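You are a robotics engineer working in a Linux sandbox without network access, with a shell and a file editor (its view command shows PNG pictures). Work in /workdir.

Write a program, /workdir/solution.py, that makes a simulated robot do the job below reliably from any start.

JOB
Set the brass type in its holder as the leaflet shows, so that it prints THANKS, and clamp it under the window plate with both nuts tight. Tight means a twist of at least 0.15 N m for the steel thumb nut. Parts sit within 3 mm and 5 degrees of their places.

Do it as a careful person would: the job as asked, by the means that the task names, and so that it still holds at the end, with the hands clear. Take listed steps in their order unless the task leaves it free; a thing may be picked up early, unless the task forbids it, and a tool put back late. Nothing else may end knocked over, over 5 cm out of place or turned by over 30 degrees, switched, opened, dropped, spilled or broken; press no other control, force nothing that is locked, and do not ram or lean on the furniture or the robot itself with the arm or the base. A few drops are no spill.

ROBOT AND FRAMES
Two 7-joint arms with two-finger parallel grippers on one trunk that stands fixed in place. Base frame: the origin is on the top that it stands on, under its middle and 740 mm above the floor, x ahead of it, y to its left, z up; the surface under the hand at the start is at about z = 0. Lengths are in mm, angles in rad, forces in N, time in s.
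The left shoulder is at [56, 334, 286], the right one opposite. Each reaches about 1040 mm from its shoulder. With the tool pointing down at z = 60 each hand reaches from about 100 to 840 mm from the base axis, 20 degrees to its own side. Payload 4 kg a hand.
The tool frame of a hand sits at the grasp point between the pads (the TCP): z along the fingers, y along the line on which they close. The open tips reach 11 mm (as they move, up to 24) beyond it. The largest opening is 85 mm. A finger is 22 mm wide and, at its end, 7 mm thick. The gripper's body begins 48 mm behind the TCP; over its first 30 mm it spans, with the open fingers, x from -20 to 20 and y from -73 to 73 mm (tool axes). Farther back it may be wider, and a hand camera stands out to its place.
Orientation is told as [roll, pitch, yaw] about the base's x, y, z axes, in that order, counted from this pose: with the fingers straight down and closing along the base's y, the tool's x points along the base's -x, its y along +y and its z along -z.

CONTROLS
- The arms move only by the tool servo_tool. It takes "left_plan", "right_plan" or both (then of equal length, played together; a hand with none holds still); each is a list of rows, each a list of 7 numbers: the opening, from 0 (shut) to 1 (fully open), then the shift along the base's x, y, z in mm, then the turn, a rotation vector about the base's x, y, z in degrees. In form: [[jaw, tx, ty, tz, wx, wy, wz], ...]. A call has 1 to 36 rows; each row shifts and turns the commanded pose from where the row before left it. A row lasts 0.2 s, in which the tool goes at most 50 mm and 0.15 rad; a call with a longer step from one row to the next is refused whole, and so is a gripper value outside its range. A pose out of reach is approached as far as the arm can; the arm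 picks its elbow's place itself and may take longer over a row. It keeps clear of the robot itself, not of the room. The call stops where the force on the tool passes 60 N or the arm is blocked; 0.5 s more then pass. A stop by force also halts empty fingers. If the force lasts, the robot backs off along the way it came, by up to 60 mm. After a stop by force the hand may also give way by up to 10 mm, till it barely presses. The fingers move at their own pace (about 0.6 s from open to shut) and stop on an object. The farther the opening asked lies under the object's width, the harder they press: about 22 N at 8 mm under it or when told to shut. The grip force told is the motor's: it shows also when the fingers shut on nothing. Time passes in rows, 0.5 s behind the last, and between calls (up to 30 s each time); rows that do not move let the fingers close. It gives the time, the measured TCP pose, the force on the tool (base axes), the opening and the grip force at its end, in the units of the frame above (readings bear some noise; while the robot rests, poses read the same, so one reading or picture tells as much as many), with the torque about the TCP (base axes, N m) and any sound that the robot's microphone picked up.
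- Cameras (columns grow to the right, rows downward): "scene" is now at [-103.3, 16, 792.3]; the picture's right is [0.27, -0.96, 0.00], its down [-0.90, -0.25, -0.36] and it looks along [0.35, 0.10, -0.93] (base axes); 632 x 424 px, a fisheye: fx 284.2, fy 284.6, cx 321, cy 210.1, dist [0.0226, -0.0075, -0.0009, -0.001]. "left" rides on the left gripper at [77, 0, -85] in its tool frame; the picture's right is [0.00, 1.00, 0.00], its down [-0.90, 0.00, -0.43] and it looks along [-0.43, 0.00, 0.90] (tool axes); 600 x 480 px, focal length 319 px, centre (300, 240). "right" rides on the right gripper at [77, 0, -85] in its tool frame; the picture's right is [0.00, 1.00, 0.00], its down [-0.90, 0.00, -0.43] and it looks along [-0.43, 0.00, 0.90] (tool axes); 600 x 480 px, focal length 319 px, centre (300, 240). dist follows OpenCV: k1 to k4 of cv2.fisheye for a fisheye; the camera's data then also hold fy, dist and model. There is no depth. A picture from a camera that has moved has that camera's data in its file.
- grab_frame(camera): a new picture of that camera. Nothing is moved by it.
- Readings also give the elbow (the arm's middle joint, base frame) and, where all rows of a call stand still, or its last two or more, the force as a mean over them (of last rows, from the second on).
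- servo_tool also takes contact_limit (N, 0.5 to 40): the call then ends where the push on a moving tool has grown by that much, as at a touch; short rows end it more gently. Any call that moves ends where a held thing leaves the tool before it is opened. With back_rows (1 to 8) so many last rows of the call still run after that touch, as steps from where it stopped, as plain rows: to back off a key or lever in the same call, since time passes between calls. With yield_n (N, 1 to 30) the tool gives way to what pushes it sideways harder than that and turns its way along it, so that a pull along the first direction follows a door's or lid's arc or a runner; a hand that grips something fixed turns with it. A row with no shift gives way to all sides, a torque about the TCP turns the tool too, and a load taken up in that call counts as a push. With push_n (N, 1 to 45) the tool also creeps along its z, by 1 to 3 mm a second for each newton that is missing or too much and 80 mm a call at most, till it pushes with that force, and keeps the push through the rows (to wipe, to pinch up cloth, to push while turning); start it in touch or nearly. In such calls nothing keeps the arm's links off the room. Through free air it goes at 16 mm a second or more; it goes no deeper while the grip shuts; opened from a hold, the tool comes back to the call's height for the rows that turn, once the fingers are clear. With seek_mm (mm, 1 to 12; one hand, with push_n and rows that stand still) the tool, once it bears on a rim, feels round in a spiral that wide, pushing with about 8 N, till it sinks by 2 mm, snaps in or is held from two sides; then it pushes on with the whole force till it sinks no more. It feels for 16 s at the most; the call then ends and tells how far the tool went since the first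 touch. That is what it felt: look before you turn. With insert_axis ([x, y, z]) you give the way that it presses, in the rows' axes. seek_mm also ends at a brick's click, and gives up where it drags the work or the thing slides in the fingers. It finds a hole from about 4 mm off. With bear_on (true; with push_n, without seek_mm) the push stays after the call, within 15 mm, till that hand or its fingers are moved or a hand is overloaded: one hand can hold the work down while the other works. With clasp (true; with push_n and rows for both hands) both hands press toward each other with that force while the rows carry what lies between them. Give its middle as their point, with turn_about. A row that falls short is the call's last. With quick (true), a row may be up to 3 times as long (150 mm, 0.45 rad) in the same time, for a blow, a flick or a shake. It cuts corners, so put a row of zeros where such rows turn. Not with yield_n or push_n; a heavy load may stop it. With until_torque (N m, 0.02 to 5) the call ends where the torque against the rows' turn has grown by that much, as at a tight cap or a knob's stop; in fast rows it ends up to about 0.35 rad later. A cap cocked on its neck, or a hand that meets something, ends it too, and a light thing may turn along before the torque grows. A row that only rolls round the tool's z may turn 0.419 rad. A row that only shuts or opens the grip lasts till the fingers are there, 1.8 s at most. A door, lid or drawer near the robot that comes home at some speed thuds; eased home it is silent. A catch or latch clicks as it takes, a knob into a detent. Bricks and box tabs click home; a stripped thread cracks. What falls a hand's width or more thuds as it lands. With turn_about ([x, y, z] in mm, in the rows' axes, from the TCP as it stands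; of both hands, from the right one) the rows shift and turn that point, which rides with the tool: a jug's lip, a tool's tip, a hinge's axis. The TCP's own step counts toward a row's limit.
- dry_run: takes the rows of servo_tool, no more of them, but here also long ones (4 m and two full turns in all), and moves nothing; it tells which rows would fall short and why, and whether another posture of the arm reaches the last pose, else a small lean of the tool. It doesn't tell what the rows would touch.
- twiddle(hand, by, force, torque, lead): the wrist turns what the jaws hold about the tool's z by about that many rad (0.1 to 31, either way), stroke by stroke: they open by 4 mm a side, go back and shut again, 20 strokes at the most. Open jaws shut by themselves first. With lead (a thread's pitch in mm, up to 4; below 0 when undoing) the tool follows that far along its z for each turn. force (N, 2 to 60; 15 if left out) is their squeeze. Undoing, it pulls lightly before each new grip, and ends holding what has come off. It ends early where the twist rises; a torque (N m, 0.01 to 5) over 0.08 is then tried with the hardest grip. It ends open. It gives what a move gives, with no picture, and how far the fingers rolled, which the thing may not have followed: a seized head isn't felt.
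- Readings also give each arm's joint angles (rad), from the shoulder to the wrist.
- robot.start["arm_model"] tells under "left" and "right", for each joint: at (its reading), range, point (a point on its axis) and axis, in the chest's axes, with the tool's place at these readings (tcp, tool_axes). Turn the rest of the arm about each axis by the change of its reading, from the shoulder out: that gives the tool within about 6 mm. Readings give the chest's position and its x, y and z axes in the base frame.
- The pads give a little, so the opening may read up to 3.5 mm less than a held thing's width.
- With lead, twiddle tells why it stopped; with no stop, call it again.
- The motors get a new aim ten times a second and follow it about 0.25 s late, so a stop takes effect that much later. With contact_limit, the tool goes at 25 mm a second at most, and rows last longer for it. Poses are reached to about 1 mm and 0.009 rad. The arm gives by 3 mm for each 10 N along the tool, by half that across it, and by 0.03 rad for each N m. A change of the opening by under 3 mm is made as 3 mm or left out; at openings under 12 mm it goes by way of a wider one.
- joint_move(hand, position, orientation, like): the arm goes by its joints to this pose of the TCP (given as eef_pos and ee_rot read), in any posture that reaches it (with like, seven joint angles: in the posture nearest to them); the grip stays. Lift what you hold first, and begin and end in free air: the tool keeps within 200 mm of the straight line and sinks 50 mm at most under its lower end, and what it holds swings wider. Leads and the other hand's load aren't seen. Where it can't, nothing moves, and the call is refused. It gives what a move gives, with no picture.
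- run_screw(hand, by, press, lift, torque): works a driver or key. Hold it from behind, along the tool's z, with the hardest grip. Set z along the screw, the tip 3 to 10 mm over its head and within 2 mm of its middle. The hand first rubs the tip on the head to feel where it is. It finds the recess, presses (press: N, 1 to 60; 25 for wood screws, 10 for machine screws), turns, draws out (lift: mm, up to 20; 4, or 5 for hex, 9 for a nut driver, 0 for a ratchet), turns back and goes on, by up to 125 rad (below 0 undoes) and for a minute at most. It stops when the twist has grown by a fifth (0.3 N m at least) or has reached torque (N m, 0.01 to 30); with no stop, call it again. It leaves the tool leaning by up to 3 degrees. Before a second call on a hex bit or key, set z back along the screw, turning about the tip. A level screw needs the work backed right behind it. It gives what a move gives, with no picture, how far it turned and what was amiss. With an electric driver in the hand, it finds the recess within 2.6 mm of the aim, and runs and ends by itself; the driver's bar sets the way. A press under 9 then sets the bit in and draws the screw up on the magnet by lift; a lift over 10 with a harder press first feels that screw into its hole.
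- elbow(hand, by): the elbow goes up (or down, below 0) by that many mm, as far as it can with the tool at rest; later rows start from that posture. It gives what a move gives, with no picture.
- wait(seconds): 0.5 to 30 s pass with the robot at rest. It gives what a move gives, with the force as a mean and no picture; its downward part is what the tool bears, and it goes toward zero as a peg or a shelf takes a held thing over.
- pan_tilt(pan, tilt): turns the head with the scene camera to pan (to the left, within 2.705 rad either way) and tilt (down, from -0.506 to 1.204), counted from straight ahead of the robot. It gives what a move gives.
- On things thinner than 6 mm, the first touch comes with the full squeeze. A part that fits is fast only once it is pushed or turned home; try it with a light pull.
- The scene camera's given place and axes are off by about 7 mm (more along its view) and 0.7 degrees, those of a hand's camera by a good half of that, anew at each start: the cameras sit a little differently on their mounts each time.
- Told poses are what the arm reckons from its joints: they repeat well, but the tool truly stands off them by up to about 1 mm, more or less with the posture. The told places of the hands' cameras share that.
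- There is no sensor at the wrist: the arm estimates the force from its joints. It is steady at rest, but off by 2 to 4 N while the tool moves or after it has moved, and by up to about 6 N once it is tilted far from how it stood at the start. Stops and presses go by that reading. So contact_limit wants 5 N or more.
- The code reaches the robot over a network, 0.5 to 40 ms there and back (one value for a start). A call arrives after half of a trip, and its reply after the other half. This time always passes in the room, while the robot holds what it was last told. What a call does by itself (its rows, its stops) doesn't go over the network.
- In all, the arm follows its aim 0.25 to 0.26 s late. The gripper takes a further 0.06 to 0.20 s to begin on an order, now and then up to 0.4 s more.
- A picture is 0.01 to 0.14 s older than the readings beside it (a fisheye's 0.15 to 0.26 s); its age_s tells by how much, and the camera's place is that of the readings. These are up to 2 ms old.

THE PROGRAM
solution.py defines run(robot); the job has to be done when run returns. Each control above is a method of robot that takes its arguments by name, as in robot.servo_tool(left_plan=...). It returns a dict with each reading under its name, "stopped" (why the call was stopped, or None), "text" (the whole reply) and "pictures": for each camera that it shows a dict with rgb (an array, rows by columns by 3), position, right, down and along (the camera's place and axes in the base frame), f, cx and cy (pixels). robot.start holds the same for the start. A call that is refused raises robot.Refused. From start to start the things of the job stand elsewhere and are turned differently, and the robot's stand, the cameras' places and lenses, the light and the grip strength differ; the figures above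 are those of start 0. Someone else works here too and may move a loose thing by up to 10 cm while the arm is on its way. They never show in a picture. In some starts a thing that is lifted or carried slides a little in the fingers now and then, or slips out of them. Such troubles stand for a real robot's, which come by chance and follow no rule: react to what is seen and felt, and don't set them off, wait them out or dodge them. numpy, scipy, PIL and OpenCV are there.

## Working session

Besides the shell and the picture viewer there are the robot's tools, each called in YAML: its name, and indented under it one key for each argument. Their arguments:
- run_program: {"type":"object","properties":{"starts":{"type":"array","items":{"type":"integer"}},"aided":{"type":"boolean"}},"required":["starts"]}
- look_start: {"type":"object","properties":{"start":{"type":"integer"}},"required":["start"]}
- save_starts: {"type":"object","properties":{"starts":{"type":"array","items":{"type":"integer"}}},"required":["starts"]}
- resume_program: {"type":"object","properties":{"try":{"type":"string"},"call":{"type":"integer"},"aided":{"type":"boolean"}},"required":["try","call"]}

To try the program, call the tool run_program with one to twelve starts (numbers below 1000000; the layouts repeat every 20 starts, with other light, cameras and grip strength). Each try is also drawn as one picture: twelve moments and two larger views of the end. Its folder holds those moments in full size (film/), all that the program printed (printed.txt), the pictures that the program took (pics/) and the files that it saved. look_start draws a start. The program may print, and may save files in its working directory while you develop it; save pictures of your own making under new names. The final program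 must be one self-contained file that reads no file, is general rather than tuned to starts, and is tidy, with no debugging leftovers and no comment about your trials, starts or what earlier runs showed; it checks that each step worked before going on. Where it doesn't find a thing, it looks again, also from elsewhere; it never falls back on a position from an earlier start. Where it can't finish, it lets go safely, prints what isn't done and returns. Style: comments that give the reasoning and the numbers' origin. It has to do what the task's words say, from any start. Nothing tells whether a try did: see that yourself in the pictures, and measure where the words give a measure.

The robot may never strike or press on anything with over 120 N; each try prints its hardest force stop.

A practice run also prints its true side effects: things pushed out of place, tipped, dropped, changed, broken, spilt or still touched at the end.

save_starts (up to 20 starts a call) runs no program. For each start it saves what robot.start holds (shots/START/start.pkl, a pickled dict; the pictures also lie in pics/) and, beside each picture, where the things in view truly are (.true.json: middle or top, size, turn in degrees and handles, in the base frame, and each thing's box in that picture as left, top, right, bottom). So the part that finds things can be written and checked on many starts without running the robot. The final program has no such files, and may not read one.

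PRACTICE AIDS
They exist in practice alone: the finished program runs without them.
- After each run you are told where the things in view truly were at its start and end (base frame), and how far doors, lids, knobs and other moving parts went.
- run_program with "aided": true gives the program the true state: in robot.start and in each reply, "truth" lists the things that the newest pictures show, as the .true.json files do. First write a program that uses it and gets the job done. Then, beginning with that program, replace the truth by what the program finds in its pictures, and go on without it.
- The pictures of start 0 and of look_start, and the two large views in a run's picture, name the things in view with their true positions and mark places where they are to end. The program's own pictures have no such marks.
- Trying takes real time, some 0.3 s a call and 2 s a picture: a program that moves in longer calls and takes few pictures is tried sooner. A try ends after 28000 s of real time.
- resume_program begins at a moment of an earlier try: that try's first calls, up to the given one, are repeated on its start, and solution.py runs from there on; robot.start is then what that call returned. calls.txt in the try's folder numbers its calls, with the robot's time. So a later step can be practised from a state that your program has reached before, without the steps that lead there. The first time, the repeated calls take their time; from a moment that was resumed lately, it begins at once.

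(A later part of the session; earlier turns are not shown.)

```bash
cd /workdir; F='dry \|> confirm\|> sight\|> release\|< choose\|> choose\|TRUTH'; grep -v "$F" runs/027_start15/log.txt | awk '/FORCED nut/{f=1} f' | grep "pick_up\|PRINT\|TOUCH\|< examine\|put_down\|trip\|STOPPED\|REFUSED\|slack" | cut -c1-190 | awk '!/REFUSED/ || ++r<4' | head -48; echo == 1;  grep -v "$F" runs/027_start1/log.txt | grep -B14 "no clear way" | grep "pick_up\|trip\|put_down" | cut -c1-200
```

```text
[ 697   1256  1038]  PRINT FORCED nut -30.0 -15 0
[ 700   1259  1041] PRINT While trying to put the first nut on: the nut has slipped out of the fingers.
[ 708   1279  1056]     trip left [ 257.8  -129.28  129.59    0.1    18.63  -83.47] [165.75 -18.   104.39 -18.88 -22.04 118.18] 16 swings 2 overlap 1 True
[ 712   1289  1063]     trip left [165.3  -17.78 104.49 -19.09 -22.09 118.24] [163.48 -96.27 130.02  16.13  -9.41 156.71] 16 swings 2 overlap 1 True
[ 794   1465  1204]    < examine nut[200.06 -97.21  18.95  -1.24 -89.2  176.03]
[ 796   1465  1207]   > pick_up nut[200.06 -97.21  18.95  -1.24 -89.2  176.03] right grip[-21.37   0.     7.    -0.   -90.     0.  ]w22.0 34.00
[ 803   1480  1217]   STOPPED servo_tool stopped in row 3 (right hand): the held thing left the tool; the commanded pose is now the measured one
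[ 803   1480  1217] PRINT While trying to put the first nut on: the nut has slipped out of the fingers.
[ 809   1484  1223]     trip right [  55.6   -94.5   123.98   -6.45    7.73 -159.23] [  -3.47 -112.12   83.77    3.66  -29.33 -158.76] 16 swings 0 overlap 1 False
[ 812   1493  1230]     trip right [  55.6   -94.5   123.98   -6.45    7.73 -159.23] [  -3.47 -112.12   83.77    3.66  -29.33 -158.76] 66 swings 3 overlap 1 True
[ 817   1504  1237]     trip right [  -3.3  -112.3    83.58    3.49  -29.23 -158.74] [108.77 -60.29 119.58   7.36  11.53  82.22] 16 swings 3 overlap 1 True
[ 818   1504  1239]    < examine nut[ 81.88 -90.55   5.     0.     0.     0.  ]
[ 836   1549  1277]    < examine nut[ 201.18 -101.36   19.07    4.5    87.9    -2.56]
[ 865   1611  1328]   > pick_up nut[ 201.18 -101.36   19.07   -4.71  -91.87  176.69] left grip[-21.37   0.     7.    -0.   -90.   180.  ]w22.0 34.00
[ 872   1622  1335]   STOPPED servo_tool stopped in row 3 (left hand): the held thing left the tool; the commanded pose is now the measured one
[ 872   1622  1335] PRINT While trying to put the first nut on: the nut has slipped out of the fingers.
[ 883   1634  1346]    < examine nut[ 81.89 -90.65   5.     0.     0.     0.  ]
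[ 898   1658  1363]     trip left [194.8  -52.08 115.29 -20.5   20.26 164.76] [206.85 -70.85 122.91 -17.32 -20.17  -3.01] 16 swings 2 overlap 1 True
[ 902   1663  1368]    < examine nut[ 201.48 -102.92   18.95    8.29   88.98   -5.31]
[ 931   1728  1416]   > pick_up nut[ 201.48 -102.92   18.95   -8.41  -90.25  174.67] right grip[-21.37   0.     7.    -0.   -90.   180.  ]w22.0 28.00
[ 938   1749  1428]   > put_down [ 320.  -100.    18.9  -90.     0.    90. ]
[ 941   1758  1438]     glide [320.3  -93.    28.64  -0.23  -0.34 -90.13] miss [ -0.65   0.08 -13.23   0.    -0.     0.  ] TOUCH w22.4
[ 943   1760  1440]   < put_down True
[ 952   1771  1449]     < examine nut[ 313.76 -100.78   19.05   88.21   -0.01  -89.87]
[ 954   1771  1452]   > pick_up nut[ 313.76 -100.78   19.05  -91.79    0.01   89.86] right grip[-17.35   0.    18.1   -0.   -60.   180.  ]w22.0 28.00
[ 961   1786  1460]   > put_down [ 340. -120.   13.    0.    0.   90.]
[ 963   1788  1463]    REFUSED joint_move it found no way there; nothing moved
[ 965   1790  1465]    REFUSED joint_move it found no way there; nothing moved
[ 967   1792  1468]    REFUSED joint_move it found no way there; nothing moved
[ 967   1792  1469]    trip right [312.5  -82.2   81.28 -31.63   0.27 -90.67] [ 340.   -136.89   76.06   59.97    0.16  -90.15] 16 swings 6 overlap 1 False
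[ 972   1796  1473]    trip right [309.4  -82.4  170.38  -0.12  -0.17 -90.81] [ 340.   -136.89   76.06   59.97    0.16  -90.15] 66 swings 5 overlap 1 False
[ 972   1796  1473]   < put_down False
[ 972   1796  1473] PRINT While trying to put the first nut on: there is no clear way to put the nut down.
[ 973   1797  1474]   > put_down [ 340. -100.   13.    0.    0.   90.]
[ 978   1800  1478]    trip right [ 319.2  -135.7   141.48   -1.1    12.23 -121.41] [ 340.   -116.89   76.06   59.97    0.16  -90.15] 16 swings 5 overlap 1 False
[ 982   1816  1497]    trip right [ 319.3  -136.4   156.58    0.12    0.19 -121.7 ] [ 340.   -116.89   76.06   59.97    0.16  -90.15] 66 swings 4 overlap 1 True
[ 984   1821  1502]     glide [ 339.6  -116.9    18.05   60.1     0.31  -90.  ] miss [11.86  0.14 -6.13  0.03 -0.   -0.09] TOUCH w22.7
[ 986   1823  1503]   < put_down True
[ 995   1834  1512]    < examine nut[339.79 -98.74  13.     0.     0.    -0.  ]
[ 997   1834  1513]  > pick_up nut[339.79 -98.74  13.     0.     0.    -0.  ] right grip[ 0.    0.   21.37  0.    0.    0.  ]w22.0 34.00
[1016   1927  1603]  > pick_up nut[ 81.89 -90.65   5.     0.     0.     0.  ] left grip[  0.     0.    21.37   0.     0.   165.  ]w22.0 34.00
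[1030   1955  1630]   glide [234.63  86.03  59.79  -0.02  -0.18  74.67] miss [ 0.1   0.72 -2.61 -0.    0.2   0.47] TOUCH w21.9
[1032   2004  1701]  > slack nut[ 234.   -115.86   39.2    -0.15    0.1   -90.27]
[1035   2014  1708]   trip left [ 234.4    86.32  105.89   -0.39    0.53 -106.  ] [213.54 -75.88 106.38 -23.21  24.69 165.36] 16 swings 2 overlap 1 True
[1040   2022  1713]   trip left [213.2  -75.78 106.19 -23.32  25.02 165.17] [ 239.53 -130.55  118.46  -13.59  -26.94  -38.81] 16 swings 3 overlap 1 True
[1044   2026  1717]  < slack 0.42
[1046   2026  1725]   > pick_up nut[ 233.98 -116.29   35.18   18.38 -178.76  -78.21] left grip[ -16.     -4.29  -17.65   31.06 -115.91   15.  ]w22.0 34.00
[1053   2048  1737]   > put_down [ 220.   -200.     18.89  -90.      0.     75.  ]
== 1
[ 586   1118  1068]   > put_down [ 360.  -100.    18.9  -90.     0.   180. ]
[ 590   1120  1071]    trip right [ 321.   -137.2    76.81   59.48    0.63  -90.4 ] [ 360.   -118.77   80.88   30.03   -0.28   89.72] 16 swings 4 overlap 1 False
[ 594   1122  1074]    trip right [ 319.8  -176.5    78.81   59.82   -0.13  -90.13] [ 360.   -118.77   80.88   30.03   -0.28   89.72] 66 swings 4 overlap 1 False
[ 594   1122  1074]   < put_down False
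```

```bash
cd /workdir; ls; ls dev runs | head -80; wc -l dev/p*.py; cat build.sh
```

```text
__pycache__
build.sh
dev
pics
runs
shots
solution.py
start0
w
dev:
base.py
cases.py
collect.py
crop.py
ed.py
exp1.py
exp_base.py
fake.py
geo.py
lay.py
lib.py
m1.py
m2.py
m3.py
m4.py
m5.py
m6.py
m7.py
m8.py
m9.py
mont.py
p0_head.py
p1_parts.py
p2_kin.py
p3_fit.py
p4_find.py
p5_recognise.py
p6_hand.py
p7_bench.py
p8_job.py
t1.py
t2.py
t3.py
t4.py
t5.py
t6.py
t7.py
t8.py
t9.py
x_drop.py
x_flip.py
x_jm.py
zlog.py

runs:
002_start0
003_start0
004_start0
005_start15
006_start18
006_start8
007_start18
007_start8
008_start0
008_start11
008_start13
008_start14
008_start16
008_start19
008_start3
008_start6
009_start0
010_start1
011_start1
011_start2
012_start2
013_start2
014_start2
015_start2
016_start2
017_start0
017_start3
017_start4
017_start5
017_start6
017_start7
017_start8
017_start9
018_start8
  125 dev/p0_head.py
  191 dev/p1_parts.py
   47 dev/p2_kin.py
  183 dev/p3_fit.py
  138 dev/p4_find.py
  133 dev/p5_recognise.py
  376 dev/p6_hand.py
  256 dev/p7_bench.py
  330 dev/p8_job.py
 1779 total
#!/bin/sh
cd /workdir; cat dev/p[0-9]_*.py > solution.py
[ "$1" = final ] || cat dev/zlog.py >> solution.py
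python3 -m py_compile solution.py
```

```bash
cd /workdir; cat dev/p0_*.py dev/p1_*.py dev/p2_*.py
```

```text
"""Sets the brass type for THANKS in its holder and clamps it under the window plate.

Lengths are in mm, angles in degrees unless a name says otherwise, and poses are 4 x 4 matrices in the base frame.
"""
import collections
import functools
import heapq
import itertools

import cv2
import numpy as np
from scipy.optimize import minimize
from scipy.spatial.transform import Rotation


class Trouble(Exception):
    """A step has not worked out; the job goes on from a fresh look. stray is a part whose place is now in doubt."""

    def __init__(self, what, stray=None):
        super().__init__(what)
        self.stray = stray


# ---------------------------------------------------------------- geometry

DOWN = np.diag([-1.0, 1.0, -1.0, 1.0])  # the tool's axes at zero roll, pitch and yaw


def shift(x=0.0, y=0.0, z=0.0):
    pose = np.eye(4)
    pose[:3, 3] = x, y, z
    return pose


def turn(x=0.0, y=0.0, z=0.0):
    """The pose that turns by this rotation vector."""
    pose = np.eye(4)
    pose[:3, :3] = cv2.Rodrigues(np.radians(np.array([x, y, z], float)))[0]
    return pose


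def pose_of(position, axes):
    """The pose with these x, y and z axes, which may have been rounded."""
    left, _, right = np.linalg.svd(np.transpose(axes))
    pose = shift(*position)
    pose[:3, :3] = left @ right
    return pose


def inverse(pose):
    return np.linalg.inv(pose)


def carry(pose, points):
    return np.asarray(points, float) @ pose[:3, :3].T + pose[:3, 3]


def rotation_vector(matrix):
    return np.degrees(Rotation.from_matrix(matrix[:3, :3]).as_rotvec())


def offset(origin, pose):
    """Shift and turn from one pose to another, in the first one's axes."""
    relative = inverse(origin) @ pose
    return np.r_[relative[:3, 3], rotation_vector(relative)]


def moved(pose, step):
    """The opposite of offset."""
    return pose @ shift(*step[:3]) @ turn(*step[3:])


def unit(vectors):
    return vectors / np.maximum(np.linalg.norm(vectors, axis=-1, keepdims=True), 1e-9)


def tilt(pose):
    """The angle between a pose's z and straight up."""
    return np.degrees(np.arccos(np.clip(pose[2, 2], -1, 1)))


def heading(pose):
    """The turn about the vertical that is left once the pose is stood upright the shortest way."""
    return np.degrees(np.arctan2(pose[1, 0] - pose[0, 1], pose[0, 0] + pose[1, 1]))


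def levelled(pose, z):
    return shift(*pose[:2, 3], z) @ turn(z=heading(pose))


def gap(first, second):
    """The distance between two poses, seen from above."""
    return np.linalg.norm(first[:2, 3] - second[:2, 3])


def box(x, y, z):
    """A box as its lowest and its highest corner; a single number is a size about zero."""
    return np.sort([np.array([-.5, .5]) * span if np.isscalar(span) else span for span in (x, y, z)], axis=1).T


def corners(extent):
    return np.array(list(itertools.product(*extent.T)))


def skin(extent, spacing):
    """Points all over the faces of a box."""
    axes = [np.linspace(low, high, int(np.ceil((high - low) / spacing)) + 1) for low, high in extent.T]
    grid = np.stack(np.meshgrid(*axes), -1).reshape(-1, 3)
    return grid[np.isclose(grid[:, None], extent).any((1, 2))]


def box_distance(extent, points):
    """How far points lie outside a box; below zero inside it."""
    beyond = np.maximum(extent[0] - points, points - extent[1])
    return np.linalg.norm(np.maximum(beyond, 0), axis=-1) + np.minimum(beyond.max(-1), 0)


def box_hides(extent, eye, points):
    """Which of the lines from the eye to these points pass through a box."""
    rays = points - eye
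    reach = (extent[:, None] - eye) / np.where(abs(rays) < 1e-9, 1e-9, rays)
    enter, leave = reach.min(0).max(1), reach.max(0).min(1)
    return (enter < leave) & (enter < 1) & (leave > 0)




# ---------------------------------------------------------------- the parts
# Their sizes were measured by fitting edges in close pictures from several sides. Each part has its own axes,
# with z up. A type's and a nut's origin is its middle; that of the others is the middle of the top face.

WORD = "THANKS"
BOARD_TOP = 8.0  # above the table
HOLDER_HEIGHT = 17.0
HOLDER_TOP = BOARD_TOP + HOLDER_HEIGHT
POCKET_LENGTH, POCKET_WIDTH, POCKET_DEPTH = 127.7, 31.2, 7.0
PLAY = 0.3  # left between two types; the pocket is 4 mm longer than the word, and the rest is kept for the last one
STUD_X, STUD_HEIGHT = 101.0, 15.0
PLATE_WIDTH, WINDOW_WIDTH, PLATE_THICKNESS = 52.0, 24.0, 5.0
PLATE_REST = 23.0  # its top, while it lies on the two blocks of the board
TYPE_HEIGHT, BODY_WIDTH, FOOT_WIDTH, FOOT_HEIGHT = 22.0, 22.0, 30.0, 7.0  # the glyph stands 1 mm higher
NUT_WIDTH, NUT_HEIGHT = 22.0, 10.0
PITCH = 1.0  # of the M6 thread
LEAFLET_LEAN = 28.0  # back from the vertical

# Each type's thickness along x, and its mirrored glyph: the outline, then any hole. Y and L are spares.
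HALF_S = np.array([(-6.7, 5.5), (-4.2, 3.3), (-2.6, 4.7), (0.0, 5.2), (2.6, 4.7), (3.9, 3.4), (2.4, 2.0), (-2.5, 1.4),
                   (-5.7, 0.1), (-7.2, -2.4), (-7.1, -4.7), (-5.8, -6.7), (-3.0, -8.2), (0.0, -8.5), (3.0, -8.1),
                   (5.2, -7.0)])
TYPES = {
    "T": (19.8, [(-8.3, 8.5), (-8.3, 5.2), (-1.6, 5.2), (-1.6, -8.5), (1.6, -8.5), (1.6, 5.2), (8.3, 5.2), (8.3, 8.5)]),
    "H": (21.0, [(-8.9, 8.5), (-8.9, -8.5), (-5.5, -8.5), (-5.5, -1.6), (5.5, -1.6), (5.5, -8.5), (8.9, -8.5),
                 (8.9, 8.5), (5.5, 8.5), (5.5, 1.6), (-5.5, 1.6), (-5.5, 8.5)]),
    "A": (23.2, [(-10.0, -8.5), (-6.4, -8.5), (-4.8, -5.4), (4.8, -5.4), (6.4, -8.5), (10.0, -8.5), (2.3, 8.5),
                 (-2.3, 8.5)], [(-3.4, -2.1), (0.0, 5.4), (3.4, -2.1)]),
    "N": (21.7, [(-9.3, -8.5), (-5.3, -8.5), (5.9, 4.1), (5.9, -8.5), (9.3, -8.5), (9.3, 8.5), (5.3, 8.5), (-5.9, -4.1),
                 (-5.9, 8.5), (-9.3, 8.5)]),
    "K": (20.4, [(8.6, -8.5), (8.6, 8.5), (5.3, 8.5), (5.3, 0.6), (-3.8, 8.5), (-8.7, 8.5), (-0.4, 1.2), (-8.6, -8.5),
                 (-4.2, -8.5), (2.1, -0.9), (5.3, -3.7), (5.3, -8.5)]),
    "S": (17.6, np.r_[HALF_S, -HALF_S]),
    "Y": (21.6, [(-9.3, 8.5), (-1.7, -1.4), (-1.7, -8.5), (1.7, -8.5), (1.7, -1.4), (9.3, 8.5), (5.0, 8.5), (0.0, 1.9),
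                 (-5.0, 8.5)]),
    "L": (16.6, [(6.7, 8.5), (3.4, 8.5), (3.4, -5.2), (-6.7, -5.2), (-6.7, -8.5), (6.7, -8.5)]),
}


class Shape:
    """Boxes that a part fills, rounded off by a radius, and the points of its edges (see line)."""

    def __init__(self, solids, edges=(), radius=0.0):
        self.solids, self.radius = solids, radius
        self.edges = np.reshape(list(itertools.chain(*edges)), (-1, 4, 3))
        self.corners = np.concatenate([*map(corners, solids), self.edges[:, 0]])  # all points that may stand out

    def skin(self):
        return np.concatenate([skin(solid, 6) for solid in self.solids])


class Thing:
    """A shape at a pose. A type is named by its letter, or "type" while its glyph has not been read."""

    def __init__(self, name, pose, shape=None):
        self.name, self.pose, self.shape = name, pose, shape or SHAPES[name]

    @property
    def position(self):
        return self.pose[:3, 3]

    def corners(self):
        return carry(self.pose, self.shape.corners)

    def distance(self, points):
        local = carry(inverse(self.pose), points)
        return np.min([box_distance(solid, local) for solid in self.shape.solids], axis=0) - self.shape.radius

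    def is_under(self, points):
        """Which points lie within the rectangle of its outline, at whatever height."""
        return np.all(abs(carry(inverse(self.pose), points)[..., :2]) < self.shape.corners[:, :2].max(0), axis=-1)

    def touches(self, points, margin):
        """Whether any point comes within the margin. A box round the whole thing rules most of them out first."""
        ends, room = self.corners(), margin + self.shape.radius
        for axis in (2, 0, 1):
            points = points[(points[:, axis] < ends[:, axis].max() + room)
                            & (points[:, axis] > ends[:, axis].min() - room)]
        return len(points) > 0 and self.distance(points).min() < margin

    def hides(self, eye, points):
        """Which points it hides from an eye. Its boxes shrink a hair, so that their own edges show."""
        back = inverse(self.pose)
        eye, points = carry(back, eye), carry(back, points)
        growth = np.array([[-1], [1]]) * (self.shape.radius - 0.1)
        return np.any([box_hides(solid + growth, eye, points) for solid in self.shape.solids], axis=0)


def line(start, end, spacing, facing=(0, 0, 0)):
    """Points along an edge, each with its direction and two sides from which it shows (zero for any side)."""
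    along = np.subtract(end, start)
    count = max(1, round(np.linalg.norm(along) / spacing))
    return [[start + along * (index + 0.5) / count, unit(along), facing, facing] for index in range(count)]


def loop(outline, spacing, side=0):
    """A closed edge. A level, anticlockwise one may show from outside (side 1) or from inside (-1) alone."""
    return [point for start, end in zip(outline, np.roll(outline, -1, axis=0))
            for point in line(start, end, spacing, side * np.cross(end - start, (0, 0, 1)))]


def prism(outline, depth, spacing):
    ridges = [point for start in outline for point in line(start, start + depth, spacing)]
    return loop(outline, spacing) + loop(outline + depth, spacing) + ridges


def level(points, z):
    return np.c_[points, np.full(len(points), z)]


def rectangle(length, width):
    return level([(-1, -1), (1, -1), (1, 1), (-1, 1)], 0) * (length / 2, width / 2, 0)


def spokes(count):
    angles = np.arange(count) * 2 * np.pi / count
    return level(np.c_[np.cos(angles), np.sin(angles)], 0)


def circle(x, z, radius, count, facing=(0, 0, 0), outward=False):
    return [[(x, 0, z) + radius * spoke, np.cross((0, 0, 1), spoke), facing, spoke if outward else facing]
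            for spoke in spokes(count)]


def framed(outer, inner, height):
    """The four boxes round an opening."""
    (length, width), (inner_length, inner_width) = np.divide(outer, 2), np.divide(inner, 2)
    return [solid for side in (-1, 1) for solid in (box((side * inner_length, side * length), 2 * width, (-height, 0)),
                                                    box(2 * length, (side * inner_width, side * width), (-height, 0)))]


def glyph_edges(glyph, spacing):
    """The black glyph's outline is its lower edge on the near side, else its upper one."""
    return [loop(level(outline, TYPE_HEIGHT / 2 + z), spacing, side)
            for outline in glyph for z, side in ((0, 1), (1, -1))]


def type_shape(thickness, *glyph):
    """A body on a wider foot."""
    top, shoulder = TYPE_HEIGHT / 2, FOOT_HEIGHT - TYPE_HEIGHT / 2
    half = [(FOOT_WIDTH / 2, -top), (FOOT_WIDTH / 2, shoulder), (BODY_WIDTH / 2, shoulder), (BODY_WIDTH / 2, top)]
    profile = np.array([(-thickness / 2, side * y, z) for side in (1, -1) for y, z in half[::side]])
    edges = [prism(profile, (thickness, 0, 0), 3), *glyph_edges(glyph, 2.5)]
    return Shape([box(thickness, BODY_WIDTH, TYPE_HEIGHT), box(thickness, FOOT_WIDTH, (-top, shoulder))], edges)


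def holder_shape():
    outer, pocket = (236, 46), (POCKET_LENGTH, POCKET_WIDTH)
    solids = framed(outer, pocket, HOLDER_HEIGHT) + [box(*pocket, (-HOLDER_HEIGHT, -POCKET_DEPTH))]
    solids += [box((x - 3, x + 3), 6, (0, STUD_HEIGHT)) for x in (-STUD_X, STUD_X)]
    return Shape(solids, [loop(rectangle(*outer), 5), prism(rectangle(*pocket), (0, 0, -POCKET_DEPTH), 5)])


def plate_shape():
    outer, window = (232, PLATE_WIDTH), (129, WINDOW_WIDTH)
    edges = [prism(rectangle(*size), (0, 0, -PLATE_THICKNESS), 5) for size in (outer, window)]
    return Shape(framed(outer, window, PLATE_THICKNESS), edges + [circle(x, 0, 3.3, 8) for x in (-STUD_X, STUD_X)])


def nut_shape():
    """Both faces look the same, but the thread only takes it with its z up."""
    edges = [circle(0, side * NUT_HEIGHT / 2, radius, count, (0, 0, side), outward) for side in (-1, 1)
             for radius, count, outward in ((10.9, 28, True), (3.1, 12, False))]
    return Shape([box(20, 9, NUT_HEIGHT), box(9, 20, NUT_HEIGHT), box(15.5, 15.5, NUT_HEIGHT)], edges)


SHAPES = {letter: type_shape(*sizes) for letter, sizes in TYPES.items()}
GLYPHS = {letter: Shape(SHAPES[letter].solids, glyph_edges(glyph, 1.5)) for letter, (_, *glyph) in TYPES.items()}
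SHAPES.update(type=type_shape(20.5), holder=holder_shape(), plate=plate_shape(), nut=nut_shape(),
              blocks=Shape([box((x - 6, x + 6), 38, (-15, -PLATE_THICKNESS)) for x in (-78, 78)]),
              lump=Shape([box(0, 0, 0)], radius=18),  # brass that has not been made out
              board=Shape([box(700, 300, (-BOARD_TOP, 0))], [loop(rectangle(700, 300), 15)]))
KNURL = Shape(SHAPES["nut"].solids,  # the grooves round a nut
              [line(11 * spoke - (0, 0, 4.5), 11 * spoke + (0, 0, 4.5), 3, spoke) for spoke in spokes(24)])


def seat(name, side=0):
    """A part's place in the holder's axes. Mirrored type reads from right to left, so T goes to the +x end."""
    if name == "plate":
        return shift(z=PLATE_THICKNESS)
    if name == "nut":
        return shift(side * STUD_X, 0, PLATE_THICKNESS + NUT_HEIGHT / 2)
    end = POCKET_LENGTH / 2 - sum(PLAY + TYPES[letter][0] for letter in WORD[:WORD.index(name) + 1])
    if name == WORD[-1]:  # in the middle of the gap that is left
        end = (end + PLAY - POCKET_LENGTH / 2) / 2
    return shift(end + TYPES[name][0] / 2, 0, TYPE_HEIGHT / 2 - POCKET_DEPTH)


MAST = box((-60, 10), 60, (0, 800))  # which carries the head, as the hand cameras show it


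class Arm:
    """An arm's kinematics, from the model in robot.start."""

    def __init__(self, model, chest):
        self.zero = np.array(model["at"])
        self.limits = np.array(model["range"])
        self.points = carry(chest, model["point"])
        self.axes = unit(np.array(model["axis"]) @ chest[:3, :3].T)
        self.tool = chest @ pose_of(model["tcp"], model["tool_axes"])

    def forward(self, angles):
        """The tool's pose, and a point and an axis of each joint."""
        pose, points, axes = np.eye(4), [], []
        for point, axis, angle in zip(self.points, self.axes, np.degrees(angles - self.zero)):
            points.append(carry(pose, point))
            axes.append(pose[:3, :3] @ axis)
            pose = pose @ shift(*point) @ turn(*axis * angle) @ shift(*-point)
        return pose @ self.tool, np.array(points), np.array(axes)

    def spares_mast(self, angles):
        """Whether the links, about 55 mm in radius, pass the mast. From above they make a line to the wrist."""
        return box_distance(MAST, np.linspace(*self.forward(angles)[1][[1, 5]], 30)).min() > 62

    def posture(self, pose):
        """Joint angles that reach a pose with the elbow straight up (third joint at zero), or None."""
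        angles = np.radians([0.0, 20, 0, 110, 0, 50, 0])  # bent, with the tool down: its joints sum to 180
        for joint, column in ((0, 3), (6, 1)):  # first swing the arm towards the pose, then roll the tool
            tool, points, axes = self.forward(angles)
            have, want = (p[:2, column] - points[0, :2] * (column == 3) for p in (tool, pose))
            angles[joint] = np.sign(axes[joint, 2]) * np.arctan2(have[0] * want[1] - have[1] * want[0], have @ want)
        free = [0, 1, 3, 4, 5, 6]
        for _ in range(40):
            tool, points, axes = self.forward(angles)
            error = np.r_[(pose - tool)[:3, 3] / 300, np.radians(rotation_vector(pose @ inverse(tool)))]
            if np.linalg.norm(error) < 1e-3:
                angles = (angles + np.pi) % (2 * np.pi) - np.pi
                spare = np.minimum(angles - self.limits[:, 0], self.limits[:, 1] - angles)
                return angles if spare.min() > 0.06 and self.spares_mast(angles) else None
            jacobian = np.c_[np.cross(axes, tool[:3, 3] - points) / 300, axes][free].T
            step = np.linalg.solve(jacobian.T @ jacobian + 1e-3 * np.eye(6), jacobian.T @ error)
            angles[free] += step / max(1, abs(step).max() / 0.5)
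        return None
```

```bash
cd /workdir; cat dev/p3_*.py dev/p4_*.py
```

```text
# ---------------------------------------------------------------- pictures and fitting

def finger_reach(opening):
    """How far the tips stand beyond the TCP: the fingers swing on 57 mm links (fitted to touches on the board)."""
    return np.sqrt(57.0 ** 2 - (opening / 2 - 4.9) ** 2) - 32.3


def finger_boxes(opening):
    """Pad, backing and linkage of both fingers, in the tool's axes, as outlined in the hand camera's picture."""
    half, tip = opening / 2, finger_reach(opening)
    return [solid for side in (-1, 1) for solid in (
        box(22, (side * half, side * (half + 7.5)), (tip - 37.5, tip)),
        box(16, (side * half, side * (half + 13.5)), (tip - 45, tip - 6)),
        box(40, (side * (half - 1), side * min(half + 50, 73)), (-100, tip - 39)))]


class Camera:
    """What has been learned about a hand's camera."""

    def __init__(self, picture, tool):
        # Its place is reckoned from the tool's: the place told with each picture strays from that by up to 1 mm.
        self.place = inverse(tool) @ pose_of(picture["position"], [picture[key] for key in ("right", "down", "along")])
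        self.mount = np.eye(4)  # from where it is said to be to where it is
        self.bias = np.eye(4)  # from the base frame as its arm reckons it to the one that both arms share
        self.felt = np.zeros(2, np.float32)  # the tint of the board's felt, which takes out the colour cast


class View:
    """A picture from a hand's camera."""

    def __init__(self, picture, camera, tool, opening):
        self.camera = camera
        self.image = picture["rgb"].astype(np.float32)
        self.told = inverse(camera.bias) @ tool @ camera.place
        self.focal = picture["f"]
        self.centre = np.array([picture["cx"], picture["cy"]]) - 0.5  # pixels are counted from their middles here
        self.free = np.zeros(self.image.shape[:2], bool)
        self.free[4:440, 4:-4] = True  # the palm covers the rows below
        self.free &= ~self.silhouette(tool, finger_boxes(opening), 0.5)

    @property
    def pose(self):
        return self.camera.bias @ self.told @ self.camera.mount

    @property
    def eye(self):
        return self.pose[:3, 3]

    def project(self, points):
        local = carry(inverse(self.pose), points)
        return self.centre + self.focal * local[..., :2] / np.maximum(local[..., 2:], 1.0)

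    def shows(self, pixels):
        """Which pixels lie in the picture and clear of the hand."""
        columns, rows = np.moveaxis(np.clip(pixels.round(), 0, np.array(self.free.shape[::-1]) - 1).astype(int), -1, 0)
        return self.free[rows, columns]

    def silhouette(self, pose, solids, margin=0.0):
        """The pixels that these boxes cover."""
        mask = np.zeros(self.free.shape, np.uint8)
        for solid in solids:
            pixels = self.project(carry(pose, corners(solid + [[-margin], [margin]])))
            cv2.fillConvexPoly(mask, cv2.convexHull((16 * pixels).astype(np.int32)), 1, shift=4)
        return mask > 0

    def beside(self, things, margin):
        """The pixels that show none of these things."""
        return ~np.any([~self.free] + [self.silhouette(one.pose, one.shape.solids, margin) for one in things], axis=0)

    def tint(self):
        """Log of red and of blue over green, less the felt's: shade and exposure drop out of it."""
        logs = np.log(blur(self.image, 0.7) + 4)
        return logs[..., ::2] - logs[..., 1:2] - self.camera.felt

    def brass(self):
        """Brass lacks blue (tint -1 or less; the table's is -0.16) but not red. Its glints are a pale yellow."""
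        red, blue = np.moveaxis(self.tint(), -1, 0)
        glint = (self.image[..., :2].min(-1) > 225) & (blue < -0.25)
        return (blue < -0.65) & (red > 0) | glint

    def grain(self):
        """The direction of the edges, as a doubled angle so that the sign of the contrast drops out."""
        right, down = (cv2.Sobel(blur(self.image, 0.8), -1, *order, scale=1 / 8) for order in ((1, 0), (0, 1)))
        field = np.dstack([np.sum(right ** 2 - down ** 2, -1), np.sum(2 * right * down, -1)])
        return blur(field / (np.sum(right ** 2 + down ** 2, -1)[..., None] + 6.0 ** 2), 1.0)


def blur(image, sigma):
    return cv2.GaussianBlur(image.astype(np.float32), (0, 0), sigma)


def sample(image, pixels, method=cv2.INTER_LINEAR):
    return cv2.remap(image, pixels.astype(np.float32), None, method, borderMode=cv2.BORDER_REPLICATE)


def sight(thing, view, others=()):
    """The edge points that a view shows: where they are on the thing and in the picture, and their normals there."""
    points, tangents, *facings = np.moveaxis(thing.shape.edges, 1, 0)
    eye, world = view.eye, carry(thing.pose, points)
    pixels = view.project(world)
    seen = view.shows(pixels) & (np.sum((carry(inverse(thing.pose), eye) - points) * facings, axis=-1).max(0) >= 0)
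    for body in (thing, *others):
        seen[seen] = ~body.hides(eye, world[seen])
    points, pixels = points[seen], pixels[seen]
    along = unit(view.project(carry(thing.pose, points + 0.1 * tangents[seen])) - pixels)
    return points, pixels, along[:, ::-1] * (1, -1)


def distinct(pixels, normals):
    """Which edge points have no other edge running within 2.5 pixels of them; such pairs blur into one."""
    apart = pixels[:, None] - pixels
    across = abs(np.sum(apart * normals[:, None], axis=-1))
    near = np.sum(apart ** 2, axis=-1) < 7 ** 2
    return ~(near & (across > 0.8) & (across < 2.5) & (abs(normals @ normals.T) > 0.97)).any(1)


def find_edges(view, pixels, normals, reach):
    """The strongest colour step along each normal, the nearer the better: its distance in pixels and its height."""
    steps = np.arange(-reach - 1, reach + 1.01, 0.5)
    lines = pixels[:, None] + steps[:, None] * normals[:, None]
    aside = (normals[:, ::-1] * (1, -1))[:, None]
    profile = sum(sample(view.image, lines + shift_by * aside, cv2.INTER_CUBIC) for shift_by in (-1.3, 0, 1.3)) / 3
    slope, steps = np.linalg.norm(profile[:, 2:] - profile[:, :-2], axis=-1), steps[1:-1]
    before, here, after = slope[:, :-2], slope[:, 1:-1], slope[:, 2:]
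    peaks = np.where((here >= before) & (here > after), here, 0)
    best = np.arange(len(pixels)), np.argmax(np.sqrt(peaks) * np.exp(-0.5 * (steps[1:-1] / reach) ** 2), axis=1)
    vertex = 0.25 * (before - after)[best] / np.minimum((before - 2 * here + after)[best], -1e-6)
    return steps[1:-1][best[1]] + vertex, peaks[best]


def fit(things, views, spread, reaches=(6, 4, 3, 2, 2), others=(), riders=(), calibrate=False):
    """Moves things till their edges lie on those in the views; with calibrate, also the camera on its mount.

    spread tells how far they may be off, along and about their own axes; reaches, how many pixels are searched in
    each round. Riders move as one with a single thing and add their edges to it. Returns for each thing the share
    of its edge points in view that were met within a pixel.
    """
    if not views:
        raise Trouble(f"there is no clear view of the {things[0].name}")
    camera = views[0].camera
    priors = [thing.pose for thing in things] + [camera.mount]
    mount_spread = np.array([5, 5, 8, 0.6, 0.6, 0.6]) * (1 if calibrate else 1e-5)  # a good half of 7 mm and 0.7 deg
    stiffness = np.r_[np.tile(spread, len(things)), mount_spread] ** -2.0
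    for reach in reaches:
        rows, misses, owners = [np.zeros((0, len(stiffness)))], [[]], [[]]
        for (index, thing), rider, view in itertools.product(enumerate(things), (None, *riders), views):
            member = rider or thing
            points, pixels, normals = sight(member, view, [body for body in others if body is not member])
            keep = distinct(pixels, normals)
            if not keep.any():
                continue
            points = carry(inverse(thing.pose) @ member.pose, points[keep])
            pixels, normals = pixels[keep], normals[keep]
            miss, height = find_edges(view, pixels, normals, reach)
            relative = inverse(view.pose) @ thing.pose
            local = carry(relative, points)
            slope = np.c_[normals, -np.sum(normals * local[:, :2], axis=1) / local[:, 2]] * view.focal / local[:, 2:]
            pull = slope @ relative[:3, :3]
            row = np.zeros((len(points), len(stiffness)))
            row[:, 6 * index:6 * index + 6] = np.c_[pull, np.radians(np.cross(points, pull))]
            row[:, -6:] = -np.c_[slope, np.radians(np.cross(local, slope))]
            rows.append(row)
            misses.append(np.where(height > 3, miss, 1e3))  # a lower step is just grain
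            owners.append(np.full(len(points), index))
        rows, misses, owners = np.concatenate(rows), np.concatenate(misses), np.concatenate(owners)
        poses = [thing.pose for thing in things] + [camera.mount]
        drift, step = np.concatenate(list(map(offset, priors, poses))), np.zeros(len(stiffness))
        for width in (0.6, 0.4, 0.25, 0.25):  # ever less heed is paid to the points that stay off
            weights = (reach / 2) ** -2 / (1 + ((misses - rows @ step) / (width * reach)) ** 2)
            step = np.linalg.solve(rows.T @ (rows * weights[:, None]) + np.diag(stiffness),
                                   rows.T @ (weights * misses) - stiffness * drift)
        for thing, change in zip(things, step.reshape(-1, 6)):
            thing.pose = moved(thing.pose, change)
        for rider in riders:
            rider.pose = things[0].pose @ inverse(poses[0]) @ rider.pose
        if calibrate:
            camera.mount = moved(camera.mount, step[-6:])
    met = abs(misses - rows @ step) < 1
    return [np.sum(met & (owners == index)) / max(20, np.sum(owners == index)) for index in range(len(things))]


# ---------------------------------------------------------------- finding things

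CELL = 2.0
GRID = np.mgrid[-60:620:CELL, -520:520:CELL].transpose(1, 2, 0)  # the part of the table that the hands can work on
TEAL, STEEL = (-0.62, -0.08), (0.10, -0.03)  # the tints of the plate and the holder (see View.tint)


def likeness(tint, wanted, tolerance):
    return np.exp(-np.sum((cv2.blur(tint, (3, 3)) - np.float32(wanted)) ** 2, axis=-1) / tolerance ** 2)


class Survey:
    """Views from high up, laid over one another on the table's grid. They tell roughly where things are."""

    def __init__(self, views, blockers):
        self.views, self.seen = views, []
        points = self.points(15).reshape(-1, 3)
        for view in views:
            seen = view.shows(view.project(points))
            for body in blockers:
                seen[seen] = ~body.hides(view.eye, points[seen])
            self.seen.append(seen.reshape(GRID.shape[:2]))

    @staticmethod
    def points(z):
        return np.dstack([GRID, np.full(GRID.shape[:2], z)])

    def flatten(self, view, image, z):
        return sample(image, view.project(self.points(z)))

    def mean(self, maps):
        return sum(one * seen for one, seen in zip(maps, self.seen)) / np.maximum(np.sum(self.seen, axis=0), 1)

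    def balance(self):
        """Learns each camera's tint of the felt, which is the bluer of the two large areas, felt and table."""
        for camera in {view.camera for view in self.views}:
            tints = np.concatenate([self.flatten(view, view.tint(), 0)[seen]
                                    for view, seen in zip(self.views, self.seen) if view.camera is camera])
            warmth = tints[:, 0] - tints[:, 1]
            camera.felt += np.median(tints[warmth < np.percentile(warmth, (15, 80)).mean()], axis=0)

    def rectangle(self, name, tint, tolerance, z):
        """The thing at the pose where its outline best parts its tint inside from other tints outside."""
        match = self.mean([self.flatten(view, likeness(view.tint(), tint, tolerance), z) for view in self.views])
        match = cv2.resize(match.astype(np.float32), None, fx=0.5, fy=0.5, interpolation=cv2.INTER_AREA)
        outline = box(*np.ptp(Thing(name, np.eye(4)).corners()[:, :2], axis=0), 1e3)
        span = int(outline[1, 0] / CELL / 2) + 25
        around = level(np.mgrid[-span:span + 1, -span:span + 1].reshape(2, -1).T * 2 * CELL, 0)
        best = -1.0, None
        for angle in np.arange(0, 180, 2.0):
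            depth = box_distance(outline, carry(turn(z=-angle), around)).reshape(2 * span + 1, -1)
            inside, outside = (depth < 0) & (depth > -16), (depth >= 0) & (depth < 16)
            score = cv2.filter2D(match, -1, inside / inside.sum() - outside / outside.sum(),
                                 borderType=cv2.BORDER_CONSTANT)
            row, column = np.unravel_index(score.argmax(), score.shape)
            if score.max() > best[0]:
                best = score.max(), shift(*GRID[2 * row, 2 * column] + CELL / 2, z) @ turn(z=angle)
        return Thing(name, best[1])

    def plate(self):
        """The plate, however it has fallen: the pose at which all views show teal on it, and none round it."""
        flat = self.rectangle("plate", TEAL, 0.25, PLATE_REST)
        teals = [blur(likeness(view.tint(), TEAL, 0.25), 1.5) * view.free for view in self.views]
        points = level(np.mgrid[-126:127:6, -37:38:2].reshape(2, -1).T, -PLATE_THICKNESS / 2)
        weights = np.where(flat.distance(carry(flat.pose, points)) < 0, -1, 1)

        def misfit(step):
            world = carry(moved(flat.pose, step), points)
            return sum(sample(teal, view.project(world)[None])[0] @ weights for view, teal in zip(self.views, teals))

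        starts = itertools.product([0], [0], (-8, 12), (-20, 0, 20), [0], [0])
        results = [minimize(misfit, start, method="Nelder-Mead", options={
            "initial_simplex": start + np.diag([5, 5, 5, 8, 3, 3, 0])[:, :6], "xatol": 0.3, "fatol": 5})
            for start in starts]
        return Thing("plate", moved(flat.pose, min(results, key=lambda result: result.fun).x))

    def leaflet(self, board):
        """The leaflet's stand as a slab: of all slopes behind the board, the one on which the views agree best."""
        printed = level(np.mgrid[20:130:3.0, -200:200:3.0].reshape(2, -1).T, 0)
        prints = [blur(view.image[..., 1], 1) - blur(view.image[..., 1], 5) for view in self.views]

        def accord(pose):
            pixels = [view.project(carry(pose, printed))[None] for view in self.views]
            values = np.array([sample(image, at) * view.shows(at)
                               for view, image, at in zip(self.views, prints, pixels)])
            return np.sum(values.sum(0) ** 2) / max(np.sum(values ** 2), 1)

        edge = shift(board.corners()[:, 0].max(), board.position[1])
        slopes = [edge @ shift(x) @ turn(z=angle) @ turn(y=LEAFLET_LEAN - 90)
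                  for x in np.arange(0, 100, 2.0) for angle in range(-6, 7, 2)]
        return Thing("leaflet", max(slopes, key=accord), Shape([box((-300, 310), 1400, (-300, 0))]))

    def peaks(self, score, floor, z, known):
        """The places where a score peaks, best first, away from the things that are known."""
        points, found = self.points(z), []
        score = np.where(np.any(self.seen, axis=0), score, 0)
        for thing in known:
            score[thing.distance(points) < 8] = 0
        while score.max() > floor and len(found) < 12:
            found.append(points[np.unravel_index(score.argmax(), score.shape)])
            score[np.linalg.norm(points - found[-1], axis=-1) < 24] = 0
        return found

    def brass_spots(self, parts, room):
        """The places of brass that none of these parts accounts for."""
        masks = [(view.brass & view.beside(parts, 2)).astype(np.float32) for view in self.views]
        brass = self.mean([self.flatten(view, mask, 18) for view, mask in zip(self.views, masks)])
        return self.peaks(blur(brass, 5 / CELL), 0.45, 18, room)

    def steel_spots(self, board, known):
        """Patches of a nut's size that differ from the felt or the table round them; steel may look dark or white."""
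        points = self.points(0)
        beyond = box_distance(board.shape.solids[0] * (1, 1, 1e3), carry(inverse(board.pose), points))
        bare = np.min([thing.distance(self.points(13)) for thing in known], axis=0) > 8
        contrasts = []
        for view, seen in zip(self.views, self.seen):
            flat = self.flatten(view, np.dstack([np.log(view.image[..., 1] + 4) / 0.5, view.tint() / 0.2]), 13)
            contrast = np.ones(beyond.shape)
            for side in (-1, 1):  # within 4 mm of the board's edge, either may show
                ground = (side * beyond > 4) & seen & bare
                usual = blur(flat * ground[..., None], 12) / (blur(ground, 12)[..., None] + 1e-6)
                contrast = np.where(side * beyond > -4, np.minimum(contrast, np.linalg.norm(flat - usual, axis=-1)),
                                    contrast)
            contrasts.append(contrast)
        contrast = blur(self.mean(contrasts) * bare, 4 / CELL)
        ring = [np.roll(contrast, (22 / CELL * spoke[:2]).round().astype(int), (0, 1)) for spoke in spokes(12)]
        trust = np.minimum(np.sum(self.seen, axis=0) / 2, 1)
        return self.peaks((contrast - np.percentile(ring, 85, axis=0)) * trust, 0.25, 13, known)

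    def spots_on(self, plate, known):
        """Patches on the plate that are neither teal nor brass. A glyph or a bare stud is too small to count."""
        z = plate.position[2] + NUT_HEIGHT
        odd = [((likeness(view.tint(), TEAL, 0.3) < 0.3) & ~view.brass).astype(np.float32) for view in self.views]
        odd = self.mean([self.flatten(view, mask, z) for view, mask in zip(self.views, odd)])
        over = plate.is_under(self.points(z))
        return self.peaks(blur(odd * over, 5 / CELL), 0.6, z - NUT_HEIGHT / 2, known)
```

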